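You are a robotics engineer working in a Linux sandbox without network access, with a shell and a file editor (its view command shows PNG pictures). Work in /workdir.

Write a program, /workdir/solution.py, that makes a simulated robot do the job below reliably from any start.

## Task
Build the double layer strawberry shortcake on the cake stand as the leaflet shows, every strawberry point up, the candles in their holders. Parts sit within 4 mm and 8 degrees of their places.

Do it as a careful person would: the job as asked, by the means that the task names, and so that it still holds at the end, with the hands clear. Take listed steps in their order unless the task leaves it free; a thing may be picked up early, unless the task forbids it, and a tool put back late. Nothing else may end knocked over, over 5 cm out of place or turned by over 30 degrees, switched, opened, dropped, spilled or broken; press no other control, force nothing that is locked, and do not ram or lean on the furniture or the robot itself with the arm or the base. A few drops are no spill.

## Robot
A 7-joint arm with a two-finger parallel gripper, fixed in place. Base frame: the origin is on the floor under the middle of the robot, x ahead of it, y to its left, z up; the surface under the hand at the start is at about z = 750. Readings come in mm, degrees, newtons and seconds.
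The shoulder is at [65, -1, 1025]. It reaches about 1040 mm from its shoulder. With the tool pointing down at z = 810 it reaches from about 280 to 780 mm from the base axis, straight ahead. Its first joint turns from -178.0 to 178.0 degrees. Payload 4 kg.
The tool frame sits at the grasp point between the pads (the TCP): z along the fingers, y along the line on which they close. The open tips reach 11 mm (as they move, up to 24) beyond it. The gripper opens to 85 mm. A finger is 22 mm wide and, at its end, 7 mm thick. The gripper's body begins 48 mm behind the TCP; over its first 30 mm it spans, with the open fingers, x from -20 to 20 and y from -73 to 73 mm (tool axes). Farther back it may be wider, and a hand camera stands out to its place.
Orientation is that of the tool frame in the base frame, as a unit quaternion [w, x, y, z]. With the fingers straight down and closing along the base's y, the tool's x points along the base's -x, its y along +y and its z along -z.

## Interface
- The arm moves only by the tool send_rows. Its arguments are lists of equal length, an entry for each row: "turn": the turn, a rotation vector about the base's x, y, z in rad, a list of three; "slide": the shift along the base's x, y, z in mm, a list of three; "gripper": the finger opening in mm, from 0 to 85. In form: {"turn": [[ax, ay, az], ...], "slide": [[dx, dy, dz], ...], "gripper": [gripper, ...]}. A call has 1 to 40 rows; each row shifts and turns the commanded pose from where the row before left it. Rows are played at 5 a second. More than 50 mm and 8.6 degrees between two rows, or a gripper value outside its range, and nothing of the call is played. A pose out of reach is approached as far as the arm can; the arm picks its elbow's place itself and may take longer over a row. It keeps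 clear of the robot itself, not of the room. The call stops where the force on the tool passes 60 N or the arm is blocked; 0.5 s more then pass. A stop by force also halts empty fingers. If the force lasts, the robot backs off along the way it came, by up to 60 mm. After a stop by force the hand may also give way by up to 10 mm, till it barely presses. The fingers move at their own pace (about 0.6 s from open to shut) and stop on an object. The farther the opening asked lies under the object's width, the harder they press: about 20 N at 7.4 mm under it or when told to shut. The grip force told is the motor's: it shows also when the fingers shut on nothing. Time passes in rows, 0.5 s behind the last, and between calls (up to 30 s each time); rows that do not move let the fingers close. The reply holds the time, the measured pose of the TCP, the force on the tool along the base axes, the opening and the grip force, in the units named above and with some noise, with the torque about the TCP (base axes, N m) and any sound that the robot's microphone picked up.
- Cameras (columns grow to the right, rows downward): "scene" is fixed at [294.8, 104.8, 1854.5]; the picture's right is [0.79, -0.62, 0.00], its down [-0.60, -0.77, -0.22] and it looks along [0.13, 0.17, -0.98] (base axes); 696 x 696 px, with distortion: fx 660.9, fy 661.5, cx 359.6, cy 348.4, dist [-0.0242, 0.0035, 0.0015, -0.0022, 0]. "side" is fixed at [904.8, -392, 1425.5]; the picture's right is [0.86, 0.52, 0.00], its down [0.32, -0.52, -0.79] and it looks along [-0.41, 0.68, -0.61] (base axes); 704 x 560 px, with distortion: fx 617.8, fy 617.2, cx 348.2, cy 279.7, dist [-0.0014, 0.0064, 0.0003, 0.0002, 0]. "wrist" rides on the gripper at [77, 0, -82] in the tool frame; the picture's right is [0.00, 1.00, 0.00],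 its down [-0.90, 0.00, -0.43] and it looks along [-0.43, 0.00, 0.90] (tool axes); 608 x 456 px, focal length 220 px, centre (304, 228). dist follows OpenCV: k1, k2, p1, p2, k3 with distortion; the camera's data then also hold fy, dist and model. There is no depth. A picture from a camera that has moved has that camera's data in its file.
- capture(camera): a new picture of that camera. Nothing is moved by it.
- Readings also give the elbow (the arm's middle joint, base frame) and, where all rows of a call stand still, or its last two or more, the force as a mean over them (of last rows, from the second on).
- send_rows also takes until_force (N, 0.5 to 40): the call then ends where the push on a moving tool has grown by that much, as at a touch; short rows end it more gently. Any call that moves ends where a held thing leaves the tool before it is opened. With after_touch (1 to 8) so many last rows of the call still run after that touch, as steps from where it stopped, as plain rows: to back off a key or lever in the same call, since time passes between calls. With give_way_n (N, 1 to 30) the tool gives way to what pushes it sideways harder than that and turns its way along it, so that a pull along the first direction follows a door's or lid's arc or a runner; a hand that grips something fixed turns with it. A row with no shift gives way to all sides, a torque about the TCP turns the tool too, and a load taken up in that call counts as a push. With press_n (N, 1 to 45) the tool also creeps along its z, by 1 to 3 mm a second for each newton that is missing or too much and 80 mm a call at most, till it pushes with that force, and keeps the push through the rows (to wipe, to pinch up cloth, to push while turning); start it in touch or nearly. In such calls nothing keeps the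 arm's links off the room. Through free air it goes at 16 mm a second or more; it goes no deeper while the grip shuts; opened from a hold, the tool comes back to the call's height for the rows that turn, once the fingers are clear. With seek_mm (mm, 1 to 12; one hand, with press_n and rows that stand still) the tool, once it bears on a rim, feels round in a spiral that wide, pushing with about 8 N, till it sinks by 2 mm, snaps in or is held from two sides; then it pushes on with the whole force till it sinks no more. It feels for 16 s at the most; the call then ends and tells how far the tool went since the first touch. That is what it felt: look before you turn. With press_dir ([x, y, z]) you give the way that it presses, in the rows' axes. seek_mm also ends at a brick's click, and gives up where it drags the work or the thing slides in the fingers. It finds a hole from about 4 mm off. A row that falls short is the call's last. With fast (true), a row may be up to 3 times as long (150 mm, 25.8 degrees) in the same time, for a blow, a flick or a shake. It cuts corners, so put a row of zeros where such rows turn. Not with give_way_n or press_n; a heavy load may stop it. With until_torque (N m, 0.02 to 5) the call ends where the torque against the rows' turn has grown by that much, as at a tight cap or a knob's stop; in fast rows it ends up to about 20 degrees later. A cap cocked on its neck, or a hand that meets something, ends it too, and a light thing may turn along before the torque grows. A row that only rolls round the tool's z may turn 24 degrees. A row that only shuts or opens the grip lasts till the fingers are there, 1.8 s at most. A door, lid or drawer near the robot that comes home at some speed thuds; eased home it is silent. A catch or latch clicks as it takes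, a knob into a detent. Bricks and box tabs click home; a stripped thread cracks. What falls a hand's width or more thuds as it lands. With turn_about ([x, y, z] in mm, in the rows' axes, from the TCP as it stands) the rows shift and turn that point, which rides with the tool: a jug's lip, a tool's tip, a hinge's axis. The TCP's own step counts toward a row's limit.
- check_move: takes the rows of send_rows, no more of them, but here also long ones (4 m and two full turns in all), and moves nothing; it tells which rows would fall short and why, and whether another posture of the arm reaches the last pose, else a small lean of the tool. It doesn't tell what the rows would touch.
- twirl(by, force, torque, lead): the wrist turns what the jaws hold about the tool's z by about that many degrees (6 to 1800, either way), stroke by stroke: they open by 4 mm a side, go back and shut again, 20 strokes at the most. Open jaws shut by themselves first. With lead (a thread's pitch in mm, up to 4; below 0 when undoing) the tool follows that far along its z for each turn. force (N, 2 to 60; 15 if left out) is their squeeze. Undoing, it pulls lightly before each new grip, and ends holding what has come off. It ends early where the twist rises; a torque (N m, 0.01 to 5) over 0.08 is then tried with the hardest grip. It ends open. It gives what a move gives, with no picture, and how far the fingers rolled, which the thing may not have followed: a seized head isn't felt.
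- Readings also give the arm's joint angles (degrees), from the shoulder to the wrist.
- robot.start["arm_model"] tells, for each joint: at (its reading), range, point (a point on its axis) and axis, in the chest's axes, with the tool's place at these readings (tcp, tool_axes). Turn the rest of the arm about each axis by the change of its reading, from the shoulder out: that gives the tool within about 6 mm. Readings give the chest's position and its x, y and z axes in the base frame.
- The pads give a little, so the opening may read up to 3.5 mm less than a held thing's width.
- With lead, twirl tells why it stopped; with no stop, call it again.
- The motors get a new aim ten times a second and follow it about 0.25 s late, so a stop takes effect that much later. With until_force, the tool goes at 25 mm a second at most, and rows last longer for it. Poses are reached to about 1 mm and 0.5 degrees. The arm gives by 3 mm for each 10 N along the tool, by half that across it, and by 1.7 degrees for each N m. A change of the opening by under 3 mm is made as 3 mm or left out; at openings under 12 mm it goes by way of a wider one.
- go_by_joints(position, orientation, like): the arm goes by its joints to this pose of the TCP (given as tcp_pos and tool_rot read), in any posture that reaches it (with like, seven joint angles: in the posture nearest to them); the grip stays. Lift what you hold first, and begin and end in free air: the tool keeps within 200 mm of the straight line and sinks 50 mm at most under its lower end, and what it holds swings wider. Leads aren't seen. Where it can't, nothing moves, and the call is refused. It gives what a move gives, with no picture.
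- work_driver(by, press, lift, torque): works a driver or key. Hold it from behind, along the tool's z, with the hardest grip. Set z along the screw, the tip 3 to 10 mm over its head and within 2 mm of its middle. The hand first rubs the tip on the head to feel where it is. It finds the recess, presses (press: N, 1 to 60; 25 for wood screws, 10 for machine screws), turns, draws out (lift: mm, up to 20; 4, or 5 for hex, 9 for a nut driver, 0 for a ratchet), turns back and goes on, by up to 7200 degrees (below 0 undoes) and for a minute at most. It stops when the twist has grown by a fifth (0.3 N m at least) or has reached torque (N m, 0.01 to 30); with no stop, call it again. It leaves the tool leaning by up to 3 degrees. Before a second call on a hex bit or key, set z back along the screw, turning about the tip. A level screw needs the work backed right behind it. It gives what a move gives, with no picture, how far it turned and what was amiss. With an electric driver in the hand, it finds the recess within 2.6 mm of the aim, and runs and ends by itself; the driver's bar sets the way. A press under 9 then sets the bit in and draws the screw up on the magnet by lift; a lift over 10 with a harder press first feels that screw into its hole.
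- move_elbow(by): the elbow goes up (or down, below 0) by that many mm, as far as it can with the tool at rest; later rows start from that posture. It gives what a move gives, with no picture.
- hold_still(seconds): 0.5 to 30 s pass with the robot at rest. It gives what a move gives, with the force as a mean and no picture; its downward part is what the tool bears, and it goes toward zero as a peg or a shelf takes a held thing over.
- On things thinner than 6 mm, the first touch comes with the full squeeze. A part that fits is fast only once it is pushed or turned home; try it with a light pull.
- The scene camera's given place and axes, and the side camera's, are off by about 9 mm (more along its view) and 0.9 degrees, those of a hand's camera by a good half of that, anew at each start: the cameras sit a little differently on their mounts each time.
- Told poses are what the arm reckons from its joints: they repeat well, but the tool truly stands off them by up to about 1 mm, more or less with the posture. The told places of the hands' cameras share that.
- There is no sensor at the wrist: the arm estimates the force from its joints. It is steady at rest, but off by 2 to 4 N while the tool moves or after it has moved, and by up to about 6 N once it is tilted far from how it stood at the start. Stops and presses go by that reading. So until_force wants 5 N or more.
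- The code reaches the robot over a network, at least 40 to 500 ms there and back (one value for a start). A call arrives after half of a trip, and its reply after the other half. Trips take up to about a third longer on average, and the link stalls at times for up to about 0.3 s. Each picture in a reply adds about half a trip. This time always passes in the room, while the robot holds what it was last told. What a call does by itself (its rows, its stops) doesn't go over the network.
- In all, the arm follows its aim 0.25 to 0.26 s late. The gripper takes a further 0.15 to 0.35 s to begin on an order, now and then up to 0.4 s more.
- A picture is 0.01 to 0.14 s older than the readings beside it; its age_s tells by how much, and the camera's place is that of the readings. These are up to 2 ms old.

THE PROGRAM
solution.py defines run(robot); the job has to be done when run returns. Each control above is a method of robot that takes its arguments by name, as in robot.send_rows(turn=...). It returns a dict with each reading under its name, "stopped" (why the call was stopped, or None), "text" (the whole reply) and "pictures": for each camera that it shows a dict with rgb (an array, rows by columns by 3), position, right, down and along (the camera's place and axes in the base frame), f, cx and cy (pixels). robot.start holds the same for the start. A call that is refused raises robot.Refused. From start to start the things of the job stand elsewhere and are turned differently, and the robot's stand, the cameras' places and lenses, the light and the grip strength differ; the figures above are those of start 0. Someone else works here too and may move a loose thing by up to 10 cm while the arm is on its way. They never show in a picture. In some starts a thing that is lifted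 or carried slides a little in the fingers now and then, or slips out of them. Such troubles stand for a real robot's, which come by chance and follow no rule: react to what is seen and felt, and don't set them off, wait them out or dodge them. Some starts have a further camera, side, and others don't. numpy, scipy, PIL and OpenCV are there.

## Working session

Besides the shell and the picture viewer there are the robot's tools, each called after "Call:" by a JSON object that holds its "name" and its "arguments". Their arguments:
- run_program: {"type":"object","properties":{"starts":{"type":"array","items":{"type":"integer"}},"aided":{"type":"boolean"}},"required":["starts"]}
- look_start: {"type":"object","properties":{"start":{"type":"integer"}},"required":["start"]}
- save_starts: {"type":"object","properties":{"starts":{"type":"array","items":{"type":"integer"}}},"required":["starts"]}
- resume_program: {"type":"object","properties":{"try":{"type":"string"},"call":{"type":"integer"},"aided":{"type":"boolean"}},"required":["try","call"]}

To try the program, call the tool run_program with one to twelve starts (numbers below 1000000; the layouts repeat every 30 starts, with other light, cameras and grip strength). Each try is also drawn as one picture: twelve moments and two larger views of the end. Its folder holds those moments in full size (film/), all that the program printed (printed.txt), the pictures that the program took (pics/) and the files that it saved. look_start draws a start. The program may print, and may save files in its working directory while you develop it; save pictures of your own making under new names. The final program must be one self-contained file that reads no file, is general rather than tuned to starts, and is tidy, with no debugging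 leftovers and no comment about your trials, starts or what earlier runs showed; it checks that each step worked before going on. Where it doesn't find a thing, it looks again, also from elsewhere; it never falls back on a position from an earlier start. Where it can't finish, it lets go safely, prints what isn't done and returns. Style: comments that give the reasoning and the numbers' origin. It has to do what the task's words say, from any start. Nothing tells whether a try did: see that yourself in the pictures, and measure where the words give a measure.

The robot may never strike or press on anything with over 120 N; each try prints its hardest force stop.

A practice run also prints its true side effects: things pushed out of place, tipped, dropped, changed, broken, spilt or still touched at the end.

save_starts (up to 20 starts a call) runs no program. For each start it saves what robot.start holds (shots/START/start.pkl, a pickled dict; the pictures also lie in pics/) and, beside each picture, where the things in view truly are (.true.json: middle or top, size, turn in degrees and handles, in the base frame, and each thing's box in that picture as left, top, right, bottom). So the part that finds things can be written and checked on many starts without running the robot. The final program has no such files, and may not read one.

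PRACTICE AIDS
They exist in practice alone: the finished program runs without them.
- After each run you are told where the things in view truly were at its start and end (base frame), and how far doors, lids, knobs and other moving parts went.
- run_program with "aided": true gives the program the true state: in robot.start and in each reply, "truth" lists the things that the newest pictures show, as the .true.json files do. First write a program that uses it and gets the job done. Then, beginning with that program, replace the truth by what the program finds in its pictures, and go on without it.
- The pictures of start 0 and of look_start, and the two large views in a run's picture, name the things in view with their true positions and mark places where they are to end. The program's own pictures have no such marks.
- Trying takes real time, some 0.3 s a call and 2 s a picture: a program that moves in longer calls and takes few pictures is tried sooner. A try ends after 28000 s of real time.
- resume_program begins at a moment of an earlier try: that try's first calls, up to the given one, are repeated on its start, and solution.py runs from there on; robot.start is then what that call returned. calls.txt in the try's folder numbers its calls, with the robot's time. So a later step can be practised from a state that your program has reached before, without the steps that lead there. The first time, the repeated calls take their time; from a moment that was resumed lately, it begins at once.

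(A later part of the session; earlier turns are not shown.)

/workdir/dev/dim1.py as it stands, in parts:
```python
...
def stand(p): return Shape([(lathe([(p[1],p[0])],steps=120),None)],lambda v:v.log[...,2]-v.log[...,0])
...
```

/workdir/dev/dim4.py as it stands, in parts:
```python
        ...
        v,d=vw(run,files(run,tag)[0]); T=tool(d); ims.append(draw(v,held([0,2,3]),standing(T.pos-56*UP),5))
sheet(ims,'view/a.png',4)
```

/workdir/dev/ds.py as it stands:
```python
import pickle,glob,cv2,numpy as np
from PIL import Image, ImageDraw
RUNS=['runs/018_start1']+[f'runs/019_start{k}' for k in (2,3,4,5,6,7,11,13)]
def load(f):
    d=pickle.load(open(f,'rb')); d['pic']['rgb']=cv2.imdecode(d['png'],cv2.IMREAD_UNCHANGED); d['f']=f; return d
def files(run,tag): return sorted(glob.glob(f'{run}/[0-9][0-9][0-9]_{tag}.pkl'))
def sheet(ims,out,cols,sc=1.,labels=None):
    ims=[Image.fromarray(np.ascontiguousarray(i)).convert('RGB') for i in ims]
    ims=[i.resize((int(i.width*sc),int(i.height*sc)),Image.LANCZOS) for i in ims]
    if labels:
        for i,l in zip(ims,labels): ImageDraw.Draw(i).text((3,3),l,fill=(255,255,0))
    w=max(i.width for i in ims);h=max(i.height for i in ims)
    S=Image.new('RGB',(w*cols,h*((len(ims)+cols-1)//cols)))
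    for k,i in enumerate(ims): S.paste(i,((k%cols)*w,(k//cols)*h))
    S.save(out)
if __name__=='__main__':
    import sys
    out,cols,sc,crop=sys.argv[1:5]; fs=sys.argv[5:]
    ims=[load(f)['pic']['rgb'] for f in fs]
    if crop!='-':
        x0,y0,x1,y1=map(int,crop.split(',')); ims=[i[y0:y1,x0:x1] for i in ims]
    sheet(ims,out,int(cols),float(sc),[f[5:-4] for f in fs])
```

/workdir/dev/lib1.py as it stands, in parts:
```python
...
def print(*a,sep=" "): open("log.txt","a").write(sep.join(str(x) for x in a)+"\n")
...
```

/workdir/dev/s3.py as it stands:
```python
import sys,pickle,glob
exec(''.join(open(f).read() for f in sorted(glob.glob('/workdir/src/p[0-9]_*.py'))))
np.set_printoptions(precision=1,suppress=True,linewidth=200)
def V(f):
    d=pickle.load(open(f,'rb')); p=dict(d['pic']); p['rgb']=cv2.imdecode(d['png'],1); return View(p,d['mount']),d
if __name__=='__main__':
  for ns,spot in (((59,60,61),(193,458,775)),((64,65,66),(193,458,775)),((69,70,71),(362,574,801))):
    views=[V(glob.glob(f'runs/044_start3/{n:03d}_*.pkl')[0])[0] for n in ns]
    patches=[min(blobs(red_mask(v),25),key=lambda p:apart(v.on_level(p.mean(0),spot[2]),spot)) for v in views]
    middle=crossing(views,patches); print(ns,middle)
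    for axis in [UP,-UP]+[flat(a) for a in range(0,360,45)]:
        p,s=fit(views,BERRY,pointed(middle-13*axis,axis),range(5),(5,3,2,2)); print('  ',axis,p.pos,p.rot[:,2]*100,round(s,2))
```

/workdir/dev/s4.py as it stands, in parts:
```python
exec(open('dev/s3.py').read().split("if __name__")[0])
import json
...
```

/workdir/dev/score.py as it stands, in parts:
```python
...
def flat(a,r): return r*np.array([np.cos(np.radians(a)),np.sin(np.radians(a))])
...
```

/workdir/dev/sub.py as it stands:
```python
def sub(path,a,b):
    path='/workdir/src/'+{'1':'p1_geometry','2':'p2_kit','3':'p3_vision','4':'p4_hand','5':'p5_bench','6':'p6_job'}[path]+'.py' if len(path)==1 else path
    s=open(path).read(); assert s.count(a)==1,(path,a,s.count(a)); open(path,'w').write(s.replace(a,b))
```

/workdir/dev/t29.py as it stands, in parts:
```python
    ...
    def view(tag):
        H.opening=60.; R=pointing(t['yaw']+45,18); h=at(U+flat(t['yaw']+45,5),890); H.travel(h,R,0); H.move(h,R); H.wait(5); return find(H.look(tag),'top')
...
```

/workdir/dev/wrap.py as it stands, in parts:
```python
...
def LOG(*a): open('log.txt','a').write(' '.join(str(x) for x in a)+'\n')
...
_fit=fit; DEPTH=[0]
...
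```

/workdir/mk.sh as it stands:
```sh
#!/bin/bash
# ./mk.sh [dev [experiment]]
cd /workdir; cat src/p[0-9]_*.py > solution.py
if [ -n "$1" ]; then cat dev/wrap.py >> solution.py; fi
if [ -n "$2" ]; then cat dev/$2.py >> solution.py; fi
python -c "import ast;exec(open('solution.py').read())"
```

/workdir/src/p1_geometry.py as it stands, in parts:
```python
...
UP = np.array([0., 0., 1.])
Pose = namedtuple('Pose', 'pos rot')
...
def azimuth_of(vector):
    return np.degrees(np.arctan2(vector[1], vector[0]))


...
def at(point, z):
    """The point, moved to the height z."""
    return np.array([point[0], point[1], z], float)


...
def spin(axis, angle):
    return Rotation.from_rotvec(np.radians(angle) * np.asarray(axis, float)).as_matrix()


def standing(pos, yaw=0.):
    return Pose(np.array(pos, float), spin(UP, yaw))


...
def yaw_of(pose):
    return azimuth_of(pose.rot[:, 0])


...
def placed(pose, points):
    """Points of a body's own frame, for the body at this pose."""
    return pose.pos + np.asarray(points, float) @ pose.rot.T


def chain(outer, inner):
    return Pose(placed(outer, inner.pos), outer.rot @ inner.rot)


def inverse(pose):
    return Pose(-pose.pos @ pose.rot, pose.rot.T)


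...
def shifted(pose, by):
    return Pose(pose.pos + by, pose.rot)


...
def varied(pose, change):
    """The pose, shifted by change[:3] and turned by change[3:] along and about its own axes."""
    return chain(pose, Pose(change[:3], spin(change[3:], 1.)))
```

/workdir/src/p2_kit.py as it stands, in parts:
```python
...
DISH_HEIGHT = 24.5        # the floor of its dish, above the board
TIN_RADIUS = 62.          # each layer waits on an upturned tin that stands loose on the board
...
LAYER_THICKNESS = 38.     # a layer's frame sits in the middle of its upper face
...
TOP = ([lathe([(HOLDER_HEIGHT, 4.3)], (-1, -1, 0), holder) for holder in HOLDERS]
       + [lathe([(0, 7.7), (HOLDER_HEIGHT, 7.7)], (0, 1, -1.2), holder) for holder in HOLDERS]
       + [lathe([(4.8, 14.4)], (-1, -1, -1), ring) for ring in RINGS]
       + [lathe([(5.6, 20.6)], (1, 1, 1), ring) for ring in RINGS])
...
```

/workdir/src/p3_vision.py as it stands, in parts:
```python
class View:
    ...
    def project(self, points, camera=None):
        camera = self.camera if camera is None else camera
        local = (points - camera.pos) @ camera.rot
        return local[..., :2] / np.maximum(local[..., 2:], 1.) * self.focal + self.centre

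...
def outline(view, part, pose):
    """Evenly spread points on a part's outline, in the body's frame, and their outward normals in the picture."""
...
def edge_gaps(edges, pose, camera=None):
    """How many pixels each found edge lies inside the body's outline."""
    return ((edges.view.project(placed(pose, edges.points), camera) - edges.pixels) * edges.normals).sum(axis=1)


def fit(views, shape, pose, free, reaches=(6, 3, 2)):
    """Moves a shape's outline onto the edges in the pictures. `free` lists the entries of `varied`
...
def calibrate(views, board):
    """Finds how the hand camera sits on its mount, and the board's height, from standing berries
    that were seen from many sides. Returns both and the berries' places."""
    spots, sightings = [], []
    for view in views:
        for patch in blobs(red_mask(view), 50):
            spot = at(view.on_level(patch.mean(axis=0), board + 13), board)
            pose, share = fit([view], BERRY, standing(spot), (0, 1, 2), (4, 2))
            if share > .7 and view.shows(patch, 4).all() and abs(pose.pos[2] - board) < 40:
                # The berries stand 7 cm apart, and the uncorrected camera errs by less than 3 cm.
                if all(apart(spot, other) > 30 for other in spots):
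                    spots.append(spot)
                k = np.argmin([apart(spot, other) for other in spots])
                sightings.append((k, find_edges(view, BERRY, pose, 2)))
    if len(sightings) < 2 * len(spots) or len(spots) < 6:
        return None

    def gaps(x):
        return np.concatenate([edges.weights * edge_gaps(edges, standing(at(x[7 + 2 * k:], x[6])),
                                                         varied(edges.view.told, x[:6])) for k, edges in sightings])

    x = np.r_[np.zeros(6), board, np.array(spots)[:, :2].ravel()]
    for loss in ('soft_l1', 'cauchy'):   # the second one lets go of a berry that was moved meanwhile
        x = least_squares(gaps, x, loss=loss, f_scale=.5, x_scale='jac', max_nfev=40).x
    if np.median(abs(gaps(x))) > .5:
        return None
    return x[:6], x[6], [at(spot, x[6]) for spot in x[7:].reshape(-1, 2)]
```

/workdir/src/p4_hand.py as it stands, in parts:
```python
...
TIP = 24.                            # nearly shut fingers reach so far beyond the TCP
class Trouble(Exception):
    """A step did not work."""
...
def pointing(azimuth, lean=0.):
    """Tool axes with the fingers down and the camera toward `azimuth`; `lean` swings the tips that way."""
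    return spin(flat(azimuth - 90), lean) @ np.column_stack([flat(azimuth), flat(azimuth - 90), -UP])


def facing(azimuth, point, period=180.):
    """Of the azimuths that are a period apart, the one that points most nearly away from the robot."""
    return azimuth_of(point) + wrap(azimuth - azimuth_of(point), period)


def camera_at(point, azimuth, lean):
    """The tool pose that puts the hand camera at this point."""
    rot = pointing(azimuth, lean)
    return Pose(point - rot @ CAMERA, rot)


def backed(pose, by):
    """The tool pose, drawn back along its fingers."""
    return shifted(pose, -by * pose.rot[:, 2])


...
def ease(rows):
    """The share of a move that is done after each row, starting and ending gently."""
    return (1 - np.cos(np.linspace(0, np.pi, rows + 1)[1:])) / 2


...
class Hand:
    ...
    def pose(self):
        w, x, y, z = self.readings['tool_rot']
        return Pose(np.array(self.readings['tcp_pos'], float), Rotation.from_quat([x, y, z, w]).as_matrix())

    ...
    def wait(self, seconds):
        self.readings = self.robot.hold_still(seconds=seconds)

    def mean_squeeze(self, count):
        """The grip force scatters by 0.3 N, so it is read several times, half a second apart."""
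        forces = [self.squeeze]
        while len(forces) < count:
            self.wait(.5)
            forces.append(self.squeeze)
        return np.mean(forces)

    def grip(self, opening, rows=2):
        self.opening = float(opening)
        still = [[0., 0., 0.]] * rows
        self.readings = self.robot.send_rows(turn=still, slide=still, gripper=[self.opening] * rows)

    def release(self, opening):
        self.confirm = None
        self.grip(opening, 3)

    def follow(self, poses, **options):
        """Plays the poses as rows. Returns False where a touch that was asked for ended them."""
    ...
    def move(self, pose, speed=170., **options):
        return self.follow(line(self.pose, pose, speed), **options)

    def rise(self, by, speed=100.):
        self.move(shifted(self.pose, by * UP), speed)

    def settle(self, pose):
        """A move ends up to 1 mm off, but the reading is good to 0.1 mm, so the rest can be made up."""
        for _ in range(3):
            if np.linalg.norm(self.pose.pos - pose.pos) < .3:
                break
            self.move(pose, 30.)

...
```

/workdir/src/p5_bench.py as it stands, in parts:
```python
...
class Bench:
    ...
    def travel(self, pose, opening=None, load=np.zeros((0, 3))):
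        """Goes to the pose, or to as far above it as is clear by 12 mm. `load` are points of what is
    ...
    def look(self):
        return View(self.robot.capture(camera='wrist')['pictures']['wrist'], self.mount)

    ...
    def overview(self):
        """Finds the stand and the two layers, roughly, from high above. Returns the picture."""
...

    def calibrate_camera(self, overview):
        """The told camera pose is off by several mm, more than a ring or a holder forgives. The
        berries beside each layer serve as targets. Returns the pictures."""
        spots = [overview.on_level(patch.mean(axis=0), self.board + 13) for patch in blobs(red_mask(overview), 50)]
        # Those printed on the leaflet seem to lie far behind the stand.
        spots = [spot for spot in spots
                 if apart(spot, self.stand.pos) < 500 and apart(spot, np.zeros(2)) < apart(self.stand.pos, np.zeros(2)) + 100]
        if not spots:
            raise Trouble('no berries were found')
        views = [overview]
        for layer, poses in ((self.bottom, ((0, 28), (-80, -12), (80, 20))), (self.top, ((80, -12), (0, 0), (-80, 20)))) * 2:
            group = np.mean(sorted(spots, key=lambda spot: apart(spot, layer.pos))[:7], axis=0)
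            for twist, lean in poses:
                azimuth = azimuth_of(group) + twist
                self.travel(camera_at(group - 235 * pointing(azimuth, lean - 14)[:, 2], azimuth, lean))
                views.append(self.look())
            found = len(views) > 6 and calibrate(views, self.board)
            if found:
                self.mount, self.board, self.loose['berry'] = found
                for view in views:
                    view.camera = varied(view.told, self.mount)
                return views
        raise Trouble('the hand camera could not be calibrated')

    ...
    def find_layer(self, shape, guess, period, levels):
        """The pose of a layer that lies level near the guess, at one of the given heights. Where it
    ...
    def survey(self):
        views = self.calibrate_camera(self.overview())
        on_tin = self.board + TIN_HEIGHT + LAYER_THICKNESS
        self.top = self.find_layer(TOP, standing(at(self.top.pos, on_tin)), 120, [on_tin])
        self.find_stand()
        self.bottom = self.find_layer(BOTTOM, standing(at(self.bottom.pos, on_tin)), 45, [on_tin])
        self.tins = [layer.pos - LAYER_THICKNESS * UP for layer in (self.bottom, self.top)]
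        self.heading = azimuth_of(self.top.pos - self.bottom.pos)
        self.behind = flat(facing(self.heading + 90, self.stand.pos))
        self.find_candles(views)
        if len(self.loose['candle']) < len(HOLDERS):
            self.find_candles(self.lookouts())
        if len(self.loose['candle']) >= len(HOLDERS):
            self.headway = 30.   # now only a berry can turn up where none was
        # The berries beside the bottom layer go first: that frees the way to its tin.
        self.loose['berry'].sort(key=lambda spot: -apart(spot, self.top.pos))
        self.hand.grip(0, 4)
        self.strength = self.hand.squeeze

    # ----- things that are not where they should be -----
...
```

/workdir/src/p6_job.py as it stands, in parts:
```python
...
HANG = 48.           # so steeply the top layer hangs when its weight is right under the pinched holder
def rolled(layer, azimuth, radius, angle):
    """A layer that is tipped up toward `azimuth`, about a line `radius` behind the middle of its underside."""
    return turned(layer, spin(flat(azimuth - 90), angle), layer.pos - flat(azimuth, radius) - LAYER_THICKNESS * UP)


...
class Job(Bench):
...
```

```bash
cd /workdir && for s in 3; do sed -n '/> place_candle/,$p' runs/054_start$s/log.txt | sed 's/| vs.*//; s/ F \[.*//; s/    fit //' | cut -c1-150 | head -42; done; for r in runs/054_*; do echo ${r:9} $(grep "fit insert_candle CANDLE_END" $r/log.txt | sed 's/.*moved//; s/yaw.*share//') $(grep "fit seated" $r/log.txt | sed 's/.*moved//; s/yaw.*share//' | tail -3); done
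```

```text
> place_candle c449 t782
#82 c451 t786 pick_candle [452.2, 199.0, 900.7] w22.1/0.0
pick_candle CANDLE_TOP [451.7 198.8 771. ] moved [ 0.  -0.3  0. ] yaw 0.0 tilt 0.0 share 0.86 
  grip take_candle 0.0 -> 7.6/26.0 Fz 1.0
> insert_candle c457 t796
#83 c459 t801 insert_candle [564.9, 384.8, 980.1] w7.6/25.9
insert_candle CANDLE_END [565.2 385.2 924.9] moved [ 0.5  0.9 -0. ] yaw -30.0 tilt 0.1 share 0.81 
insert_candle TOP [546.7 364.8 895.1] moved [ 0.6 -0.2  0. ] yaw -44.2 tilt 0.0 share 0.29 
  STOP insert_candle stopped in row 7: the force on the tool changed by as much a [565.9, 383.4, 963.7] 7.6 25.7
> feel_candle c465 t810
  STOP feel_candle stopped in row 18: the force on the tool changed by as much  [363.3, 585.1, 846.0] 7.6 25.9
#84 c469 t819 feel_candle [363.2, 585.1, 865.9] w7.6/25.9
feel_candle CANDLE_END [362.2 585.  809.9] moved [-0.7  0.4  0. ] yaw -5.2 tilt 0.4 share 0.77 
feel_candle CANDLE [362.2 585.  809.9] moved [-0.1  0.   0. ] yaw -5.2 tilt 0.7 share 0.77 
  = feel_candle [-0.3 -0.7 56. ] yaw 63.6 axis [  -0.6    1.  -100. ] []
#85 c471 t824 insert_candle [565.8, 383.5, 980.5] w7.6/25.2
insert_candle CANDLE_END [565.4 383.8 924.5] moved [0.1 0.2 0. ] yaw -29.8 tilt 0.4 share 0.78 
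insert_candle TOP [546.1 365.  895.1] moved [ 0. -0.  0.] yaw -44.1 tilt 0.0 share 0.28 
  grip insert_candle 18.0 -> 17.7/0.2 Fz 2.1
#86 c479 t836 place_candle [565.5, 383.6, 1007.8] w17.7/0.1
seated CANDLE_TOP [565.7 384.  896.3] moved [ 0.6 -0.2  0. ] yaw 0.0 tilt 0.0 share 0.95 
> place_candle c479 t836
#87 c481 t840 pick_candle [416.9, 234.2, 892.2] w21.6/0.1
pick_candle CANDLE_TOP [416.2 234.  771. ] moved [-0.3 -0.5  0. ] yaw 0.0 tilt 0.0 share 0.88 
  grip take_candle 0.0 -> 8.1/26.0 Fz 0.4
> insert_candle c486 t849
#88 c488 t853 insert_candle [554.0, 339.0, 983.0] w8.1/26.1
insert_candle CANDLE_END [555.1 339.6 926.9] moved [1.  0.5 0. ] yaw 0.0 tilt 0.1 share 0.81 
insert_candle TOP [546.5 365.  895.1] moved [ 0.4 -0.1  0. ] yaw -44.3 tilt 0.0 share 0.30 
  grip insert_candle 18.0 -> 17.7/0.0 Fz 2.2
#89 c496 t865 place_candle [551.7, 338.1, 1006.8] w17.7/0.0
seated CANDLE_TOP [553.1 338.9 896.3] moved [-0.1 -0.1  0. ] yaw 0.0 tilt 0.0 share 0.95 
> place_candle c496 t865
#90 c498 t869 pick_candle [381.3, 269.5, 891.9] w21.6/0.0
pick_candle CANDLE_TOP [380.9 269.3 771. ] moved [-0.7 -0.2  0. ] yaw 0.0 tilt 0.0 share 0.90 
  grip take_candle 0.0 -> 7.6/25.8 Fz 1.0
> insert_candle c504 t879
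#91 c506 t883 insert_candle [518.7, 372.0, 981.7] w7.6/25.9
insert_candle CANDLE_END [519.7 372.9 926.2] moved [ 0.2  1.1 -0. ] yaw 0.5 tilt 0.3 share 0.80 
insert_candle TOP [546.3 364.2 895.1] moved [ 0.2 -0.8  0. ] yaw -45.0 tilt 0.0 share 0.34 
  grip insert_candle 18.0 -> 17.7/0.1 Fz 2.2
#92 c511 t892 place_candle [519.2, 370.7, 1006.6] w17.7/0.0
start1 [ 0.1 1. -0. ] 0.80 [0.2 0.1 0. ] 0.79 [-0.2 0.8 -0. ] 0.80 [0.2 1.1 0. ] 0.84 [ 0.6 -0.9 0. ] 0.96 [-0.4 -0.6 0. ] 0.95 [ 0.7 -0.6 0. ] 0.91
start10 [0.7 0.3 0. ] 0.79 [0.6 0. 0. ] 0.81 [ 0.5 0.6 -0. ] 0.81 [-0.5 -0.4 0. ] 0.98 [-0.5 0.2 0. ] 0.92 [ 0.7 -0.7 0. ] 0.93
start11
start13 [ 0.2 -0.1 -0. ] 0.65 [0.4 0.6 0. ] 0.65 [ 0.1 0.6 -0. ] 0.66 [-2. 1.3 0. ] 0.85 [-1.5 1.4 0. ] 0.93 [-1.2 0.3 0. ] 0.92
start17 [ 0.7 -0.3 -0. ] 0.85 [ 0.9 -0. -0. ] 0.87 [ 1.1 0.5 -0. ] 0.85 [-0.1 0.1 0. ] 0.84 [-0.9 -0.4 0. ] 0.92 [ 0.1 -0.6 0. ] 0.90
start18 [0.2 0.1 0. ] 0.79 [ 0. 0.9 -0. ] 0.82 [0.1 0.5 0. ] 0.81 [-0.5 -0.4 0. ] 0.93 [-1.2 -0.3 0. ] 0.88 [ 0.1 -0.5 0. ] 0.90
start2 [ 0.9 -0.4 -0. ] 0.80 [0.9 0.5 0. ] 0.80 [ 0.3 0.3 -0. ] 0.80 [0.8 0. 0. ] 0.84 [-0.4 -0.1 0. ] 0.92 [0.6 0. 0. ] 0.94
start3 [ 0.5 0.9 -0. ] 0.81 [0.1 0.2 0. ] 0.78 [1. 0.5 0. ] 0.81 [ 0.2 1.1 -0. ] 0.80 [-0. -0.1 0. ] 0.93 [-1. 0.8 0. ] 0.91 [ 0.7 -0.5 0. ] 0.91
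start4 [ 0.3 0.8 -0. ] 0.77 [ 0.8 1.1 -0. ] 0.79 [ 0.8 0.6 -0. ] 0.74 [-1.7 -0.6 0. ] 0.91 [-2.2 -0.5 0. ] 0.93 [-0.8 -0.8 0. ] 0.92
start5 [ 0.6 0.4 -0. ] 0.82 [ 0.3 0.2 -0. ] 0.82 [0.3 0.2 0. ] 0.80 [-1.3 -0.5 0. ] 0.96 [-1.5 -0. 0. ] 0.92 [-0.8 -0.3 0. ] 0.94
start7 [0.6 0. 0. ] 0.79 [0.9 0. 0. ] 0.82 [ 0.8 -0.2 0. ] 0.82 [-0.7 -1. 0. ] 0.80 [-0.5 0.1 0. ] 0.91 [-0. -0.6 0. ] 0.95
start8 [-0. 0.5 -0. ] 0.76 [ 0.6 0.4 -0. ] 0.76 [ 0.2 0.3 -0. ] 0.79 [0.1 1. 0. ] 0.95 [-0.2 0.9 0. ] 0.93 [0. 0.9 0. ] 0.94
```

```bash
cd /workdir && cat > dev/s5.py <<'E'
exec(open('dev/s3.py').read().split("if __name__")[0])
import ds,re
ims=[]
for r in sys.argv[1:]:
    log=open(r+'/log.txt').read(); part=log[log.rindex('> pinch_holder'):]; m=re.findall(r'#(\d+) .*find_layer.*\n.*TOP \[(.*?)\].*?yaw (\S+)',part)[-1]
    v,d=V(glob.glob(f'{r}/{int(m[0]):03d}_*.pkl')[0]); pose=standing(list(map(float,m[1].split())),float(m[2]))
    o=[]
    for k in range(3):
        p,s=fit([v],[TOP[k],TOP[3+k]],pose,(0,1),(4,2)); o.append(((p.pos-pose.pos)@pose.rot)[:2].round(1).tolist()+[round(s,2)])
    for k in range(6):
        p,s=fit([v],[TOP[6+k],TOP[12+k]],pose,(0,1),(4,2)); o.append(((p.pos-pose.pos)@pose.rot)[:2].round(1).tolist()+[round(s,2)])
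    print(r[9:],*[' '.join(map(str,map(float,x)))+' |' for x in o])
    im=cv2.resize(cv2.imdecode(d['png'],1),None,fx=3,fy=3,interpolation=cv2.INTER_CUBIC)
    for part in TOP:
        for x,y in v.project(placed(pose,outline(v,part,pose)[0])): cv2.circle(im,(int(3*x+1),int(3*y+1)),1,(0,0,255),-1)
    c=(v.project(pose.pos)*3).astype(int); ims.append(im[max(c[1]-330,0):c[1]+330,c[0]-330:c[0]+330])
ds.sheet(ims[:2],'view/a.png',2)
E
python dev/s5.py runs/054_start{3,2,4,10,18,13,8,7}
```

```text
start3 -0.1 0.3 0.96 | 0.5 -0.2 0.88 | -1.1 0.0 0.79 | -2.4 -0.2 0.7 | -1.2 -0.1 0.62 | 1.5 0.0 0.62 | 2.4 0.1 0.68 | 1.7 0.0 0.67 | -1.7 -0.3 0.57 |
start2 -0.1 0.4 0.95 | -0.5 -0.1 0.95 | 0.0 0.4 0.64 | 0.5 -0.1 0.74 | 0.1 0.3 0.82 | -0.4 0.2 0.84 | -0.7 -0.0 0.79 | -0.1 -0.6 0.78 | 0.2 -0.6 0.77 |
start4 -0.0 0.4 0.96 | 0.3 0.2 0.95 | -0.6 0.0 0.95 | -1.4 -0.2 0.73 | -0.8 -0.0 0.7 | 1.0 0.0 0.75 | 1.4 -0.2 0.78 | 1.2 -0.3 0.72 | -0.9 -0.6 0.64 |
start10 0.1 0.2 0.94 | 0.7 0.1 0.91 | -0.6 -0.0 0.84 | -2.0 -0.3 0.69 | -1.0 -0.1 0.69 | 1.1 0.0 0.69 | 1.8 -0.3 0.75 | 1.5 -0.2 0.7 | -1.1 -0.7 0.62 |
start18 -0.1 0.2 0.93 | 0.2 -0.1 0.96 | -0.6 -0.2 0.92 | -1.7 -0.4 0.67 | -0.8 0.1 0.64 | 1.0 0.2 0.75 | 1.7 -0.1 0.78 | 1.2 -0.3 0.73 | -0.4 -0.7 0.61 |
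start13 -0.1 0.4 0.96 | 0.1 0.2 0.94 | -0.2 0.1 0.84 | -1.0 -0.0 0.73 | -0.6 -0.2 0.71 | 0.8 -0.1 0.75 | 1.0 -0.0 0.77 | 0.9 -0.2 0.67 | -0.6 -0.3 0.67 |
start8 -0.1 0.3 0.88 | -0.3 0.3 0.93 | -0.0 0.3 0.87 | 0.2 -0.1 0.78 | 0.0 -0.0 0.8 | 0.0 0.0 0.85 | -0.1 -0.1 0.81 | 0.4 0.0 0.85 | 0.0 -0.4 0.69 |
start7 -0.1 0.3 0.84 | -0.2 0.1 0.96 | 0.2 0.0 0.71 | 0.1 0.1 0.84 | -0.1 -0.0 0.78 | -0.0 -0.1 0.84 | -0.3 -0.0 0.77 | 0.3 0.1 0.78 | -0.0 -0.4 0.72 |
```

View /workdir/view/a.png

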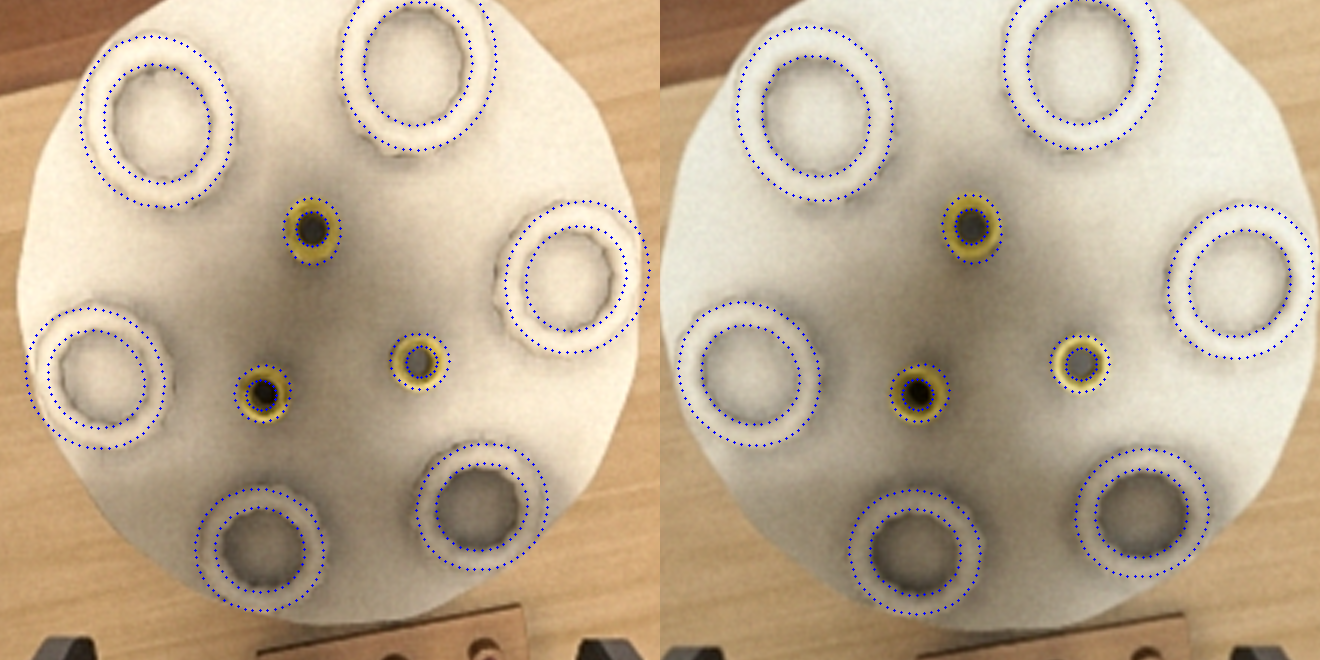

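```bash
cd /workdir && python - <<'E'
exec(open('dev/sub.py').read())
sub('3','''    """Finds how the hand camera sits on its mount, and the board's height, from standing berries
    that were seen from many sides. Returns both and the berries' places."""''','''    """Finds how the hand camera sits on its mount, from berries that stand on the board and were seen
    from many sides. Returns that and the berries' places."""''')
sub('3','''edge_gaps(edges, standing(at(x[7 + 2 * k:], x[6])),
                                                         varied(edges.view.told, x[:6])) for k, edges in sightings])

    x = np.r_[np.zeros(6), board, np.array(spots)[:, :2].ravel()]''','''edge_gaps(edges, standing(at(x[6 + 2 * k:], board)),
                                                         varied(edges.view.told, x[:6])) for k, edges in sightings])

    x = np.append(np.zeros(6), np.array(spots)[:, :2])''')
sub('3','''    return x[:6], x[6], [at(spot, x[6]) for spot in x[7:].reshape(-1, 2)]''','''    return x[:6], [at(spot, board) for spot in x[6:].reshape(-1, 2)]''')
sub('5','self.mount, self.board, self.loose','self.mount, self.loose')
sub('5','''    def calibrate_camera(self, overview):''','''    def feel_height(self):
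        """Pictures tell heights only to 2 mm, too little for a pinch that ends 2 mm above the sponge.
        So the shut fingers touch the empty dish; shutting them also shows the gripper's full force."""
        hand = self.hand
        dish = Pose(self.stand.pos + (DISH_HEIGHT + TIP) * UP, pointing(azimuth_of(self.stand.pos)))
        self.travel(shifted(dish, 120 * UP), 0.)
        hand.move(shifted(dish, 25 * UP))
        self.strength = hand.squeeze
        if hand.move(shifted(dish, -30 * UP), 8., until_force=6):
            raise Trouble('the dish of the stand was not felt')
        self.board = hand.pose.pos[2] - TIP - DISH_HEIGHT
        hand.rise(110)

    def calibrate_camera(self, overview):''')
sub('5','''                self.travel(camera_at(group - 235 * pointing(azimuth, lean - 14)[:, 2], azimuth, lean))''','''                self.travel(camera_at(group - 235 * pointing(azimuth, lean - 14)[:, 2], azimuth, lean), 85.)''')
sub('5','''        views = self.calibrate_camera(self.overview())
''','''        overview = self.overview()
        self.feel_height()
        views = self.calibrate_camera(overview)
''')
sub('5','''        self.hand.grip(0, 4)
        self.strength = self.hand.squeeze
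''','')
E
cat > dev/e5.py <<'E'
def experiment(robot):
    job=Job(robot); hand=job.hand; job.survey()
    d=Pose(at(job.stand.pos,job.board+DISH_HEIGHT+TIP),pointing(azimuth_of(job.stand.pos)))
    job.travel(shifted(d,50*UP),0.); hand.move(shifted(d,4*UP)); hand.move(shifted(d,-5*UP),3.,until_force=5); LOG('TOUCH2',hand.pose.pos[2]-TIP-DISH_HEIGHT,hand.readings['force']); hand.wait(1); LOG('TOUCH2',hand.pose.pos[2]-TIP-DISH_HEIGHT,hand.readings['force']); hand.rise(50)
    for rep,(centre,low) in enumerate(((28.5,4.1),(24,3.3),(28.5,4.1),(24,3.3))):
        job.top=job.find_layer(TOP,job.top,120,[job.tins[1][2]+LAYER_THICKNESS])
        azimuth=facing(yaw_of(job.top)+90,job.top.pos,120); own=azimuth-yaw_of(job.top); rot=pointing(own,11)
        grasp=Pose(flat(own,centre)+low*UP-TIP*rot[:,2],rot)
        job.travel(shifted(chain(job.top,grasp),25*UP),26.)
        job.top,_=_fit([job.look()],TOP,job.top,(0,1,5),(4,2)); start=job.top
        hand.move(chain(start,grasp),50.); hand.settle(chain(start,grasp))
        for less in (0,.3,.6,.9,1.2):
            hand.grip(np.interp(job.strength,(20,28),(10.9,11.8))-less,1); hand.wait(1.)
            if hand.mean_squeeze(2)>5.2: break
            hand.release(26); hand.wait(1.5)
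        holder=flat(own,27)+7*UP; cur=[inverse(grasp)]; t0=hand.readings['time']
        def see(tag):
            p,s=_fit([job.look()],TOP,chain(hand.pose,cur[0]),range(6),(8,4,2,2)); cur[0]=chain(inverse(hand.pose),p)
            rel=chain(grasp,cur[0]); LOG('HANG',rep,centre,tag,f"t{hand.readings['time']-t0:.1f} w{hand.width}/{hand.squeeze}",'slide',(placed(rel,holder)-holder)@spin(UP,own),'turn',Rotation.from_matrix(rel.rot).as_rotvec(degrees=True)@spin(UP,own),f'share {s:.2f}')
        see('pinched')
        edge=TIN_RADIUS+(start.pos-job.tins[1])@flat(azimuth)
        path=[chain(shifted(rolled(start,azimuth,edge,HANG*s),(min(1,4*s)+10*max(0,3*s-2)**2)*UP),grasp) for s in ease(30)]
        hand.confirm=hand.holds
        try:
            hand.follow(path); see('rolled')
            for k in range(7):
                hand.move(shifted(path[-1],np.array([0,0,15.])+flat(azimuth+90,20*(k%2))),70.); see('moved')
            hand.move(path[-1],40.); hand.follow(path[::-1]); see('down')
        except Dropped: LOG('HANG dropped',hand.readings['time']-t0)
        hand.release(26); hand.wait(1.5); hand.move(backed(hand.pose,30),60.)
E
./mk.sh dev e5
```

```text
(no output)
```

Call:
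{"name": "run_program", "arguments": {"starts": [1,4,5,11,13,3], "aided": true}}

```text
start 1: the program crashed; ended at 116 s after 47 calls; force stops 0; side effects: cake upper broken; cake upper is still touched; picture: runs/055_start1/film.png
truly, at the start (base frame, mm): cake stand middle [544.0, 365.0, 777.0], turned -45.0 degrees; bottom sponge layer middle [361.0, 585.0, 825.0], turned -35.0 degrees; top sponge layer middle [763.0, 181.0, 816.0], turned -35.0 degrees; hulled strawberry middle [295.0, 349.0, 777.0], turned -45.0 degrees; hulled strawberry middle [316.0, 421.0, 777.0], turned 2.0 degrees; hulled strawberry middle [241.0, 397.0, 777.0], turned 49.0 degrees; hulled strawberry middle [265.0, 472.0, 777.0], turned 96.0 degrees; hulled strawberry middle [194.0, 452.0, 777.0], turned 143.0 degrees; hulled strawberry middle [210.0, 519.0, 777.0], turned -170.0 degrees; hulled strawberry middle [145.0, 505.0, 777.0], turned -123.0 degrees; hulled strawberry middle [526.0, 114.0, 777.0], turned -76.0 degrees; hulled strawberry middle [596.0, 133.0, 777.0], turned -29.0 degrees; hulled strawberry middle [581.0, 67.0, 777.0], turned 18.0 degrees; hulled strawberry middle [646.0, 81.0, 777.0], turned 65.0 degrees; hulled strawberry middle [630.0, 14.0, 777.0], turned 112.0 degrees; hulled strawberry middle [701.0, 34.0, 777.0], turned 159.0 degrees
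truly, at the end (base frame, mm): cake stand middle [544.0, 365.0, 777.0], turned -45.0 degrees; bottom sponge layer middle [361.0, 585.0, 825.0], turned -35.0 degrees; top sponge layer middle [732.0, 145.0, 838.0], turned -33.0 degrees; hulled strawberry middle [295.0, 349.0, 777.0], turned -45.0 degrees; hulled strawberry middle [316.0, 421.0, 777.0], turned 2.0 degrees; hulled strawberry middle [241.0, 397.0, 777.0], turned 49.0 degrees; hulled strawberry middle [265.0, 472.0, 777.0], turned 96.0 degrees; hulled strawberry middle [193.0, 452.0, 777.0], turned 143.0 degrees; hulled strawberry middle [210.0, 519.0, 777.0], turned -170.0 degrees; hulled strawberry middle [145.0, 505.0, 777.0], turned -123.0 degrees; hulled strawberry middle [526.0, 114.0, 777.0], turned -76.0 degrees; hulled strawberry middle [596.0, 133.0, 777.0], turned -29.0 degrees; hulled strawberry middle [581.0, 67.0, 777.0], turned 18.0 degrees; hulled strawberry middle [646.0, 81.0, 777.0], turned 65.0 degrees; hulled strawberry middle [630.0, 14.0, 777.0], turned 112.0 degrees; hulled strawberry middle [701.0, 34.0, 777.0], turned 159.0 degrees
Traceback (most recent call last):
  File "solution.py", line 1443, in run
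    try: (globals().get('experiment') or _run)(PROXY)
         ~~~~~~~~~~~~~~~~~~~~~~~~~~~~~~~~~~~~~^^^^^^^
  File "solution.py", line 1469, in experiment
    hand.follow(path); see('rolled')
    ~~~~~~~~~~~^^^^^^
  File "solution.py", line 548, in follow
    raise Trouble('a place is out of reach')
<run_path>.Trouble: a place is out of reach

start 4: the program crashed; ended at 121 s after 43 calls; force stops 0; side effects: cake upper broken; cake upper is still touched; picture: runs/055_start4/film.png
truly, at the start (base frame, mm): cake stand middle [547.0, 365.0, 777.0], turned -45.0 degrees; bottom sponge layer middle [363.0, 584.0, 825.0], turned -35.0 degrees; top sponge layer middle [767.0, 181.0, 816.0], turned -35.0 degrees; hulled strawberry middle [298.0, 349.0, 777.0], turned -45.0 degrees; hulled strawberry middle [319.0, 421.0, 777.0], turned 2.0 degrees; hulled strawberry middle [244.0, 397.0, 777.0], turned 49.0 degrees; hulled strawberry middle [268.0, 471.0, 777.0], turned 96.0 degrees; hulled strawberry middle [197.0, 451.0, 777.0], turned 143.0 degrees; hulled strawberry middle [212.0, 518.0, 777.0], turned -170.0 degrees; hulled strawberry middle [148.0, 504.0, 777.0], turned -123.0 degrees; hulled strawberry middle [530.0, 114.0, 777.0], turned -76.0 degrees; hulled strawberry middle [600.0, 133.0, 777.0], turned -29.0 degrees; hulled strawberry middle [585.0, 67.0, 777.0], turned 18.0 degrees; hulled strawberry middle [650.0, 81.0, 777.0], turned 65.0 degrees; hulled strawberry middle [633.0, 14.0, 777.0], turned 112.0 degrees; hulled strawberry middle [705.0, 34.0, 777.0], turned 159.0 degrees
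truly, at the end (base frame, mm): cake stand middle [547.0, 365.0, 777.0], turned -45.0 degrees; bottom sponge layer middle [363.0, 584.0, 825.0], turned -35.0 degrees; top sponge layer middle [732.0, 146.0, 837.0], turned -32.0 degrees; hulled strawberry middle [298.0, 349.0, 777.0], turned -45.0 degrees; hulled strawberry middle [319.0, 421.0, 777.0], turned 2.0 degrees; hulled strawberry middle [244.0, 397.0, 777.0], turned 49.0 degrees; hulled strawberry middle [267.0, 471.0, 777.0], turned 96.0 degrees; hulled strawberry middle [196.0, 451.0, 777.0], turned 143.0 degrees; hulled strawberry middle [212.0, 518.0, 777.0], turned -170.0 degrees; hulled strawberry middle [148.0, 504.0, 777.0], turned -123.0 degrees; hulled strawberry middle [530.0, 114.0, 777.0], turned -76.0 degrees; hulled strawberry middle [600.0, 133.0, 777.0], turned -29.0 degrees; hulled strawberry middle [585.0, 67.0, 777.0], turned 18.0 degrees; hulled strawberry middle [650.0, 81.0, 777.0], turned 65.0 degrees; hulled strawberry middle [633.0, 14.0, 777.0], turned 112.0 degrees; hulled strawberry middle [705.0, 34.0, 777.0], turned 159.0 degrees
Traceback (most recent call last):
  File "solution.py", line 1443, in run
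    try: (globals().get('experiment') or _run)(PROXY)
         ~~~~~~~~~~~~~~~~~~~~~~~~~~~~~~~~~~~~~^^^^^^^
  File "solution.py", line 1469, in experiment
    hand.follow(path); see('rolled')
    ~~~~~~~~~~~^^^^^^
  File "solution.py", line 548, in follow
    raise Trouble('a place is out of reach')
<run_path>.Trouble: a place is out of reach

start 5: the program crashed; ended at 118 s after 43 calls; force stops 0; side effects: cake upper broken; cake upper is still touched; picture: runs/055_start5/film.png
truly, at the start (base frame, mm): cake stand middle [539.0, 379.0, 777.0], turned -45.0 degrees; bottom sponge layer middle [355.0, 598.0, 825.0], turned -35.0 degrees; top sponge layer middle [758.0, 195.0, 816.0], turned -35.0 degrees; hulled strawberry middle [289.0, 363.0, 777.0], turned -45.0 degrees; hulled strawberry middle [311.0, 435.0, 777.0], turned 2.0 degrees; hulled strawberry middle [236.0, 411.0, 777.0], turned 49.0 degrees; hulled strawberry middle [259.0, 485.0, 777.0], turned 96.0 degrees; hulled strawberry middle [188.0, 465.0, 777.0], turned 143.0 degrees; hulled strawberry middle [204.0, 532.0, 777.0], turned -170.0 degrees; hulled strawberry middle [139.0, 518.0, 777.0], turned -123.0 degrees; hulled strawberry middle [521.0, 128.0, 777.0], turned -76.0 degrees; hulled strawberry middle [591.0, 147.0, 777.0], turned -29.0 degrees; hulled strawberry middle [576.0, 81.0, 777.0], turned 18.0 degrees; hulled strawberry middle [641.0, 95.0, 777.0], turned 65.0 degrees; hulled strawberry middle [625.0, 28.0, 777.0], turned 112.0 degrees; hulled strawberry middle [696.0, 48.0, 777.0], turned 159.0 degrees
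truly, at the end (base frame, mm): cake stand middle [539.0, 379.0, 777.0], turned -45.0 degrees; bottom sponge layer middle [355.0, 598.0, 825.0], turned -35.0 degrees; top sponge layer middle [726.0, 158.0, 837.0], turned -33.0 degrees; hulled strawberry middle [289.0, 363.0, 777.0], turned -45.0 degrees; hulled strawberry middle [311.0, 435.0, 777.0], turned 2.0 degrees; hulled strawberry middle [236.0, 411.0, 777.0], turned 49.0 degrees; hulled strawberry middle [259.0, 485.0, 777.0], turned 96.0 degrees; hulled strawberry middle [188.0, 465.0, 777.0], turned 143.0 degrees; hulled strawberry middle [204.0, 532.0, 777.0], turned -170.0 degrees; hulled strawberry middle [139.0, 518.0, 777.0], turned -123.0 degrees; hulled strawberry middle [521.0, 128.0, 777.0], turned -76.0 degrees; hulled strawberry middle [591.0, 147.0, 777.0], turned -29.0 degrees; hulled strawberry middle [576.0, 81.0, 777.0], turned 18.0 degrees; hulled strawberry middle [641.0, 95.0, 777.0], turned 65.0 degrees; hulled strawberry middle [625.0, 28.0, 777.0], turned 112.0 degrees; hulled strawberry middle [696.0, 48.0, 777.0], turned 159.0 degrees
Traceback (most recent call last):
  File "solution.py", line 1443, in run
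    try: (globals().get('experiment') or _run)(PROXY)
         ~~~~~~~~~~~~~~~~~~~~~~~~~~~~~~~~~~~~~^^^^^^^
  File "solution.py", line 1469, in experiment
    hand.follow(path); see('rolled')
    ~~~~~~~~~~~^^^^^^
  File "solution.py", line 548, in follow
    raise Trouble('a place is out of reach')
<run_path>.Trouble: a place is out of reach

start 11: the program crashed; ended at 130 s after 47 calls; force stops 0; side effects: cake upper broken; cake upper is still touched; picture: runs/055_start11/film.png
truly, at the start (base frame, mm): cake stand middle [547.0, 365.0, 777.0], turned -45.0 degrees; bottom sponge layer middle [363.0, 584.0, 825.0], turned -35.0 degrees; top sponge layer middle [767.0, 181.0, 816.0], turned -35.0 degrees; hulled strawberry middle [298.0, 349.0, 777.0], turned -45.0 degrees; hulled strawberry middle [319.0, 421.0, 777.0], turned 2.0 degrees; hulled strawberry middle [244.0, 397.0, 777.0], turned 49.0 degrees; hulled strawberry middle [268.0, 471.0, 777.0], turned 96.0 degrees; hulled strawberry middle [197.0, 451.0, 777.0], turned 143.0 degrees; hulled strawberry middle [212.0, 518.0, 777.0], turned -170.0 degrees; hulled strawberry middle [148.0, 504.0, 777.0], turned -123.0 degrees; hulled strawberry middle [530.0, 114.0, 777.0], turned -76.0 degrees; hulled strawberry middle [600.0, 133.0, 777.0], turned -29.0 degrees; hulled strawberry middle [585.0, 67.0, 777.0], turned 18.0 degrees; hulled strawberry middle [650.0, 81.0, 777.0], turned 65.0 degrees; hulled strawberry middle [633.0, 14.0, 777.0], turned 112.0 degrees; hulled strawberry middle [705.0, 34.0, 777.0], turned 159.0 degrees
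truly, at the end (base frame, mm): cake stand middle [547.0, 365.0, 777.0], turned -45.0 degrees; bottom sponge layer middle [363.0, 584.0, 825.0], turned -35.0 degrees; top sponge layer middle [732.0, 147.0, 837.0], turned -37.0 degrees; hulled strawberry middle [298.0, 349.0, 777.0], turned -45.0 degrees; hulled strawberry middle [319.0, 421.0, 777.0], turned 2.0 degrees; hulled strawberry middle [244.0, 397.0, 777.0], turned 49.0 degrees; hulled strawberry middle [267.0, 471.0, 777.0], turned 96.0 degrees; hulled strawberry middle [196.0, 451.0, 777.0], turned 143.0 degrees; hulled strawberry middle [212.0, 518.0, 777.0], turned -170.0 degrees; hulled strawberry middle [148.0, 504.0, 777.0], turned -123.0 degrees; hulled strawberry middle [530.0, 114.0, 777.0], turned -76.0 degrees; hulled strawberry middle [600.0, 133.0, 777.0], turned -29.0 degrees; hulled strawberry middle [585.0, 67.0, 777.0], turned 18.0 degrees; hulled strawberry middle [649.0, 81.0, 777.0], turned 65.0 degrees; hulled strawberry middle [633.0, 14.0, 777.0], turned 112.0 degrees; hulled strawberry middle [705.0, 34.0, 777.0], turned 159.0 degrees
Traceback (most recent call last):
  File "solution.py", line 1443, in run
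    try: (globals().get('experiment') or _run)(PROXY)
         ~~~~~~~~~~~~~~~~~~~~~~~~~~~~~~~~~~~~~^^^^^^^
  File "solution.py", line 1469, in experiment
    hand.follow(path); see('rolled')
    ~~~~~~~~~~~^^^^^^
  File "solution.py", line 548, in follow
    raise Trouble('a place is out of reach')
<run_path>.Trouble: a place is out of reach

start 13: the program crashed; ended at 124 s after 43 calls; force stops 0; side effects: cake upper broken; cake upper is still touched; picture: runs/055_start13/film.png
truly, at the start (base frame, mm): cake stand middle [547.0, 365.0, 777.0], turned -45.0 degrees; bottom sponge layer middle [363.0, 584.0, 825.0], turned -35.0 degrees; top sponge layer middle [767.0, 181.0, 816.0], turned -35.0 degrees; hulled strawberry middle [298.0, 349.0, 777.0], turned -45.0 degrees; hulled strawberry middle [319.0, 421.0, 777.0], turned 2.0 degrees; hulled strawberry middle [244.0, 397.0, 777.0], turned 49.0 degrees; hulled strawberry middle [268.0, 471.0, 777.0], turned 96.0 degrees; hulled strawberry middle [196.0, 451.0, 777.0], turned 143.0 degrees; hulled strawberry middle [212.0, 518.0, 777.0], turned -170.0 degrees; hulled strawberry middle [148.0, 504.0, 777.0], turned -123.0 degrees; hulled strawberry middle [530.0, 114.0, 777.0], turned -76.0 degrees; hulled strawberry middle [600.0, 133.0, 777.0], turned -29.0 degrees; hulled strawberry middle [585.0, 67.0, 777.0], turned 18.0 degrees; hulled strawberry middle [650.0, 81.0, 777.0], turned 65.0 degrees; hulled strawberry middle [633.0, 14.0, 777.0], turned 112.0 degrees; hulled strawberry middle [705.0, 34.0, 777.0], turned 159.0 degrees
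truly, at the end (base frame, mm): cake stand middle [547.0, 365.0, 777.0], turned -45.0 degrees; bottom sponge layer middle [363.0, 584.0, 825.0], turned -35.0 degrees; top sponge layer middle [741.0, 138.0, 838.0], turned -33.0 degrees; hulled strawberry middle [298.0, 349.0, 777.0], turned -45.0 degrees; hulled strawberry middle [319.0, 421.0, 777.0], turned 2.0 degrees; hulled strawberry middle [244.0, 397.0, 777.0], turned 49.0 degrees; hulled strawberry middle [268.0, 471.0, 777.0], turned 96.0 degrees; hulled strawberry middle [197.0, 451.0, 777.0], turned 143.0 degrees; hulled strawberry middle [213.0, 518.0, 777.0], turned -170.0 degrees; hulled strawberry middle [148.0, 504.0, 777.0], turned -123.0 degrees; hulled strawberry middle [530.0, 114.0, 777.0], turned -76.0 degrees; hulled strawberry middle [600.0, 133.0, 777.0], turned -29.0 degrees; hulled strawberry middle [585.0, 67.0, 777.0], turned 18.0 degrees; hulled strawberry middle [650.0, 81.0, 777.0], turned 65.0 degrees; hulled strawberry middle [633.0, 14.0, 777.0], turned 112.0 degrees; hulled strawberry middle [705.0, 34.0, 777.0], turned 159.0 degrees
Traceback (most recent call last):
  File "solution.py", line 1443, in run
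    try: (globals().get('experiment') or _run)(PROXY)
         ~~~~~~~~~~~~~~~~~~~~~~~~~~~~~~~~~~~~~^^^^^^^
  File "solution.py", line 1469, in experiment
    hand.follow(path); see('rolled')
    ~~~~~~~~~~~^^^^^^
  File "solution.py", line 548, in follow
    raise Trouble('a place is out of reach')
<run_path>.Trouble: a place is out of reach

start 3: the program crashed; ended at 113 s after 43 calls; force stops 0; side effects: cake upper broken; cake upper is still touched; picture: runs/055_start3/film.png
truly, at the start (base frame, mm): cake stand middle [547.0, 365.0, 777.0], turned -45.0 degrees; bottom sponge layer middle [363.0, 584.0, 825.0], turned -35.0 degrees; top sponge layer middle [767.0, 181.0, 816.0], turned -35.0 degrees; hulled strawberry middle [298.0, 349.0, 777.0], turned -45.0 degrees; hulled strawberry middle [319.0, 421.0, 777.0], turned 2.0 degrees; hulled strawberry middle [244.0, 397.0, 777.0], turned 49.0 degrees; hulled strawberry middle [268.0, 471.0, 777.0], turned 96.0 degrees; hulled strawberry middle [196.0, 451.0, 777.0], turned 143.0 degrees; hulled strawberry middle [212.0, 518.0, 777.0], turned -170.0 degrees; hulled strawberry middle [148.0, 504.0, 777.0], turned -123.0 degrees; hulled strawberry middle [530.0, 114.0, 777.0], turned -76.0 degrees; hulled strawberry middle [600.0, 133.0, 777.0], turned -29.0 degrees; hulled strawberry middle [585.0, 67.0, 777.0], turned 18.0 degrees; hulled strawberry middle [650.0, 81.0, 777.0], turned 65.0 degrees; hulled strawberry middle [633.0, 14.0, 777.0], turned 112.0 degrees; hulled strawberry middle [705.0, 34.0, 777.0], turned 159.0 degrees
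truly, at the end (base frame, mm): cake stand middle [547.0, 365.0, 777.0], turned -45.0 degrees; bottom sponge layer middle [363.0, 584.0, 825.0], turned -35.0 degrees; top sponge layer middle [739.0, 141.0, 837.0], turned -31.0 degrees; hulled strawberry middle [298.0, 349.0, 777.0], turned -45.0 degrees; hulled strawberry middle [319.0, 421.0, 777.0], turned 2.0 degrees; hulled strawberry middle [244.0, 397.0, 777.0], turned 49.0 degrees; hulled strawberry middle [268.0, 471.0, 777.0], turned 96.0 degrees; hulled strawberry middle [196.0, 451.0, 777.0], turned 143.0 degrees; hulled strawberry middle [212.0, 518.0, 777.0], turned -170.0 degrees; hulled strawberry middle [148.0, 504.0, 777.0], turned -123.0 degrees; hulled strawberry middle [530.0, 114.0, 777.0], turned -76.0 degrees; hulled strawberry middle [600.0, 133.0, 777.0], turned -29.0 degrees; hulled strawberry middle [585.0, 67.0, 777.0], turned 18.0 degrees; hulled strawberry middle [650.0, 81.0, 777.0], turned 65.0 degrees; hulled strawberry middle [633.0, 14.0, 777.0], turned 112.0 degrees; hulled strawberry middle [705.0, 34.0, 777.0], turned 159.0 degrees
Traceback (most recent call last):
  File "solution.py", line 1443, in run
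    try: (globals().get('experiment') or _run)(PROXY)
         ~~~~~~~~~~~~~~~~~~~~~~~~~~~~~~~~~~~~~^^^^^^^
  File "solution.py", line 1469, in experiment
    hand.follow(path); see('rolled')
    ~~~~~~~~~~~^^^^^^
  File "solution.py", line 548, in follow
    raise Trouble('a place is out of reach')
<run_path>.Trouble: a place is out of reach
```

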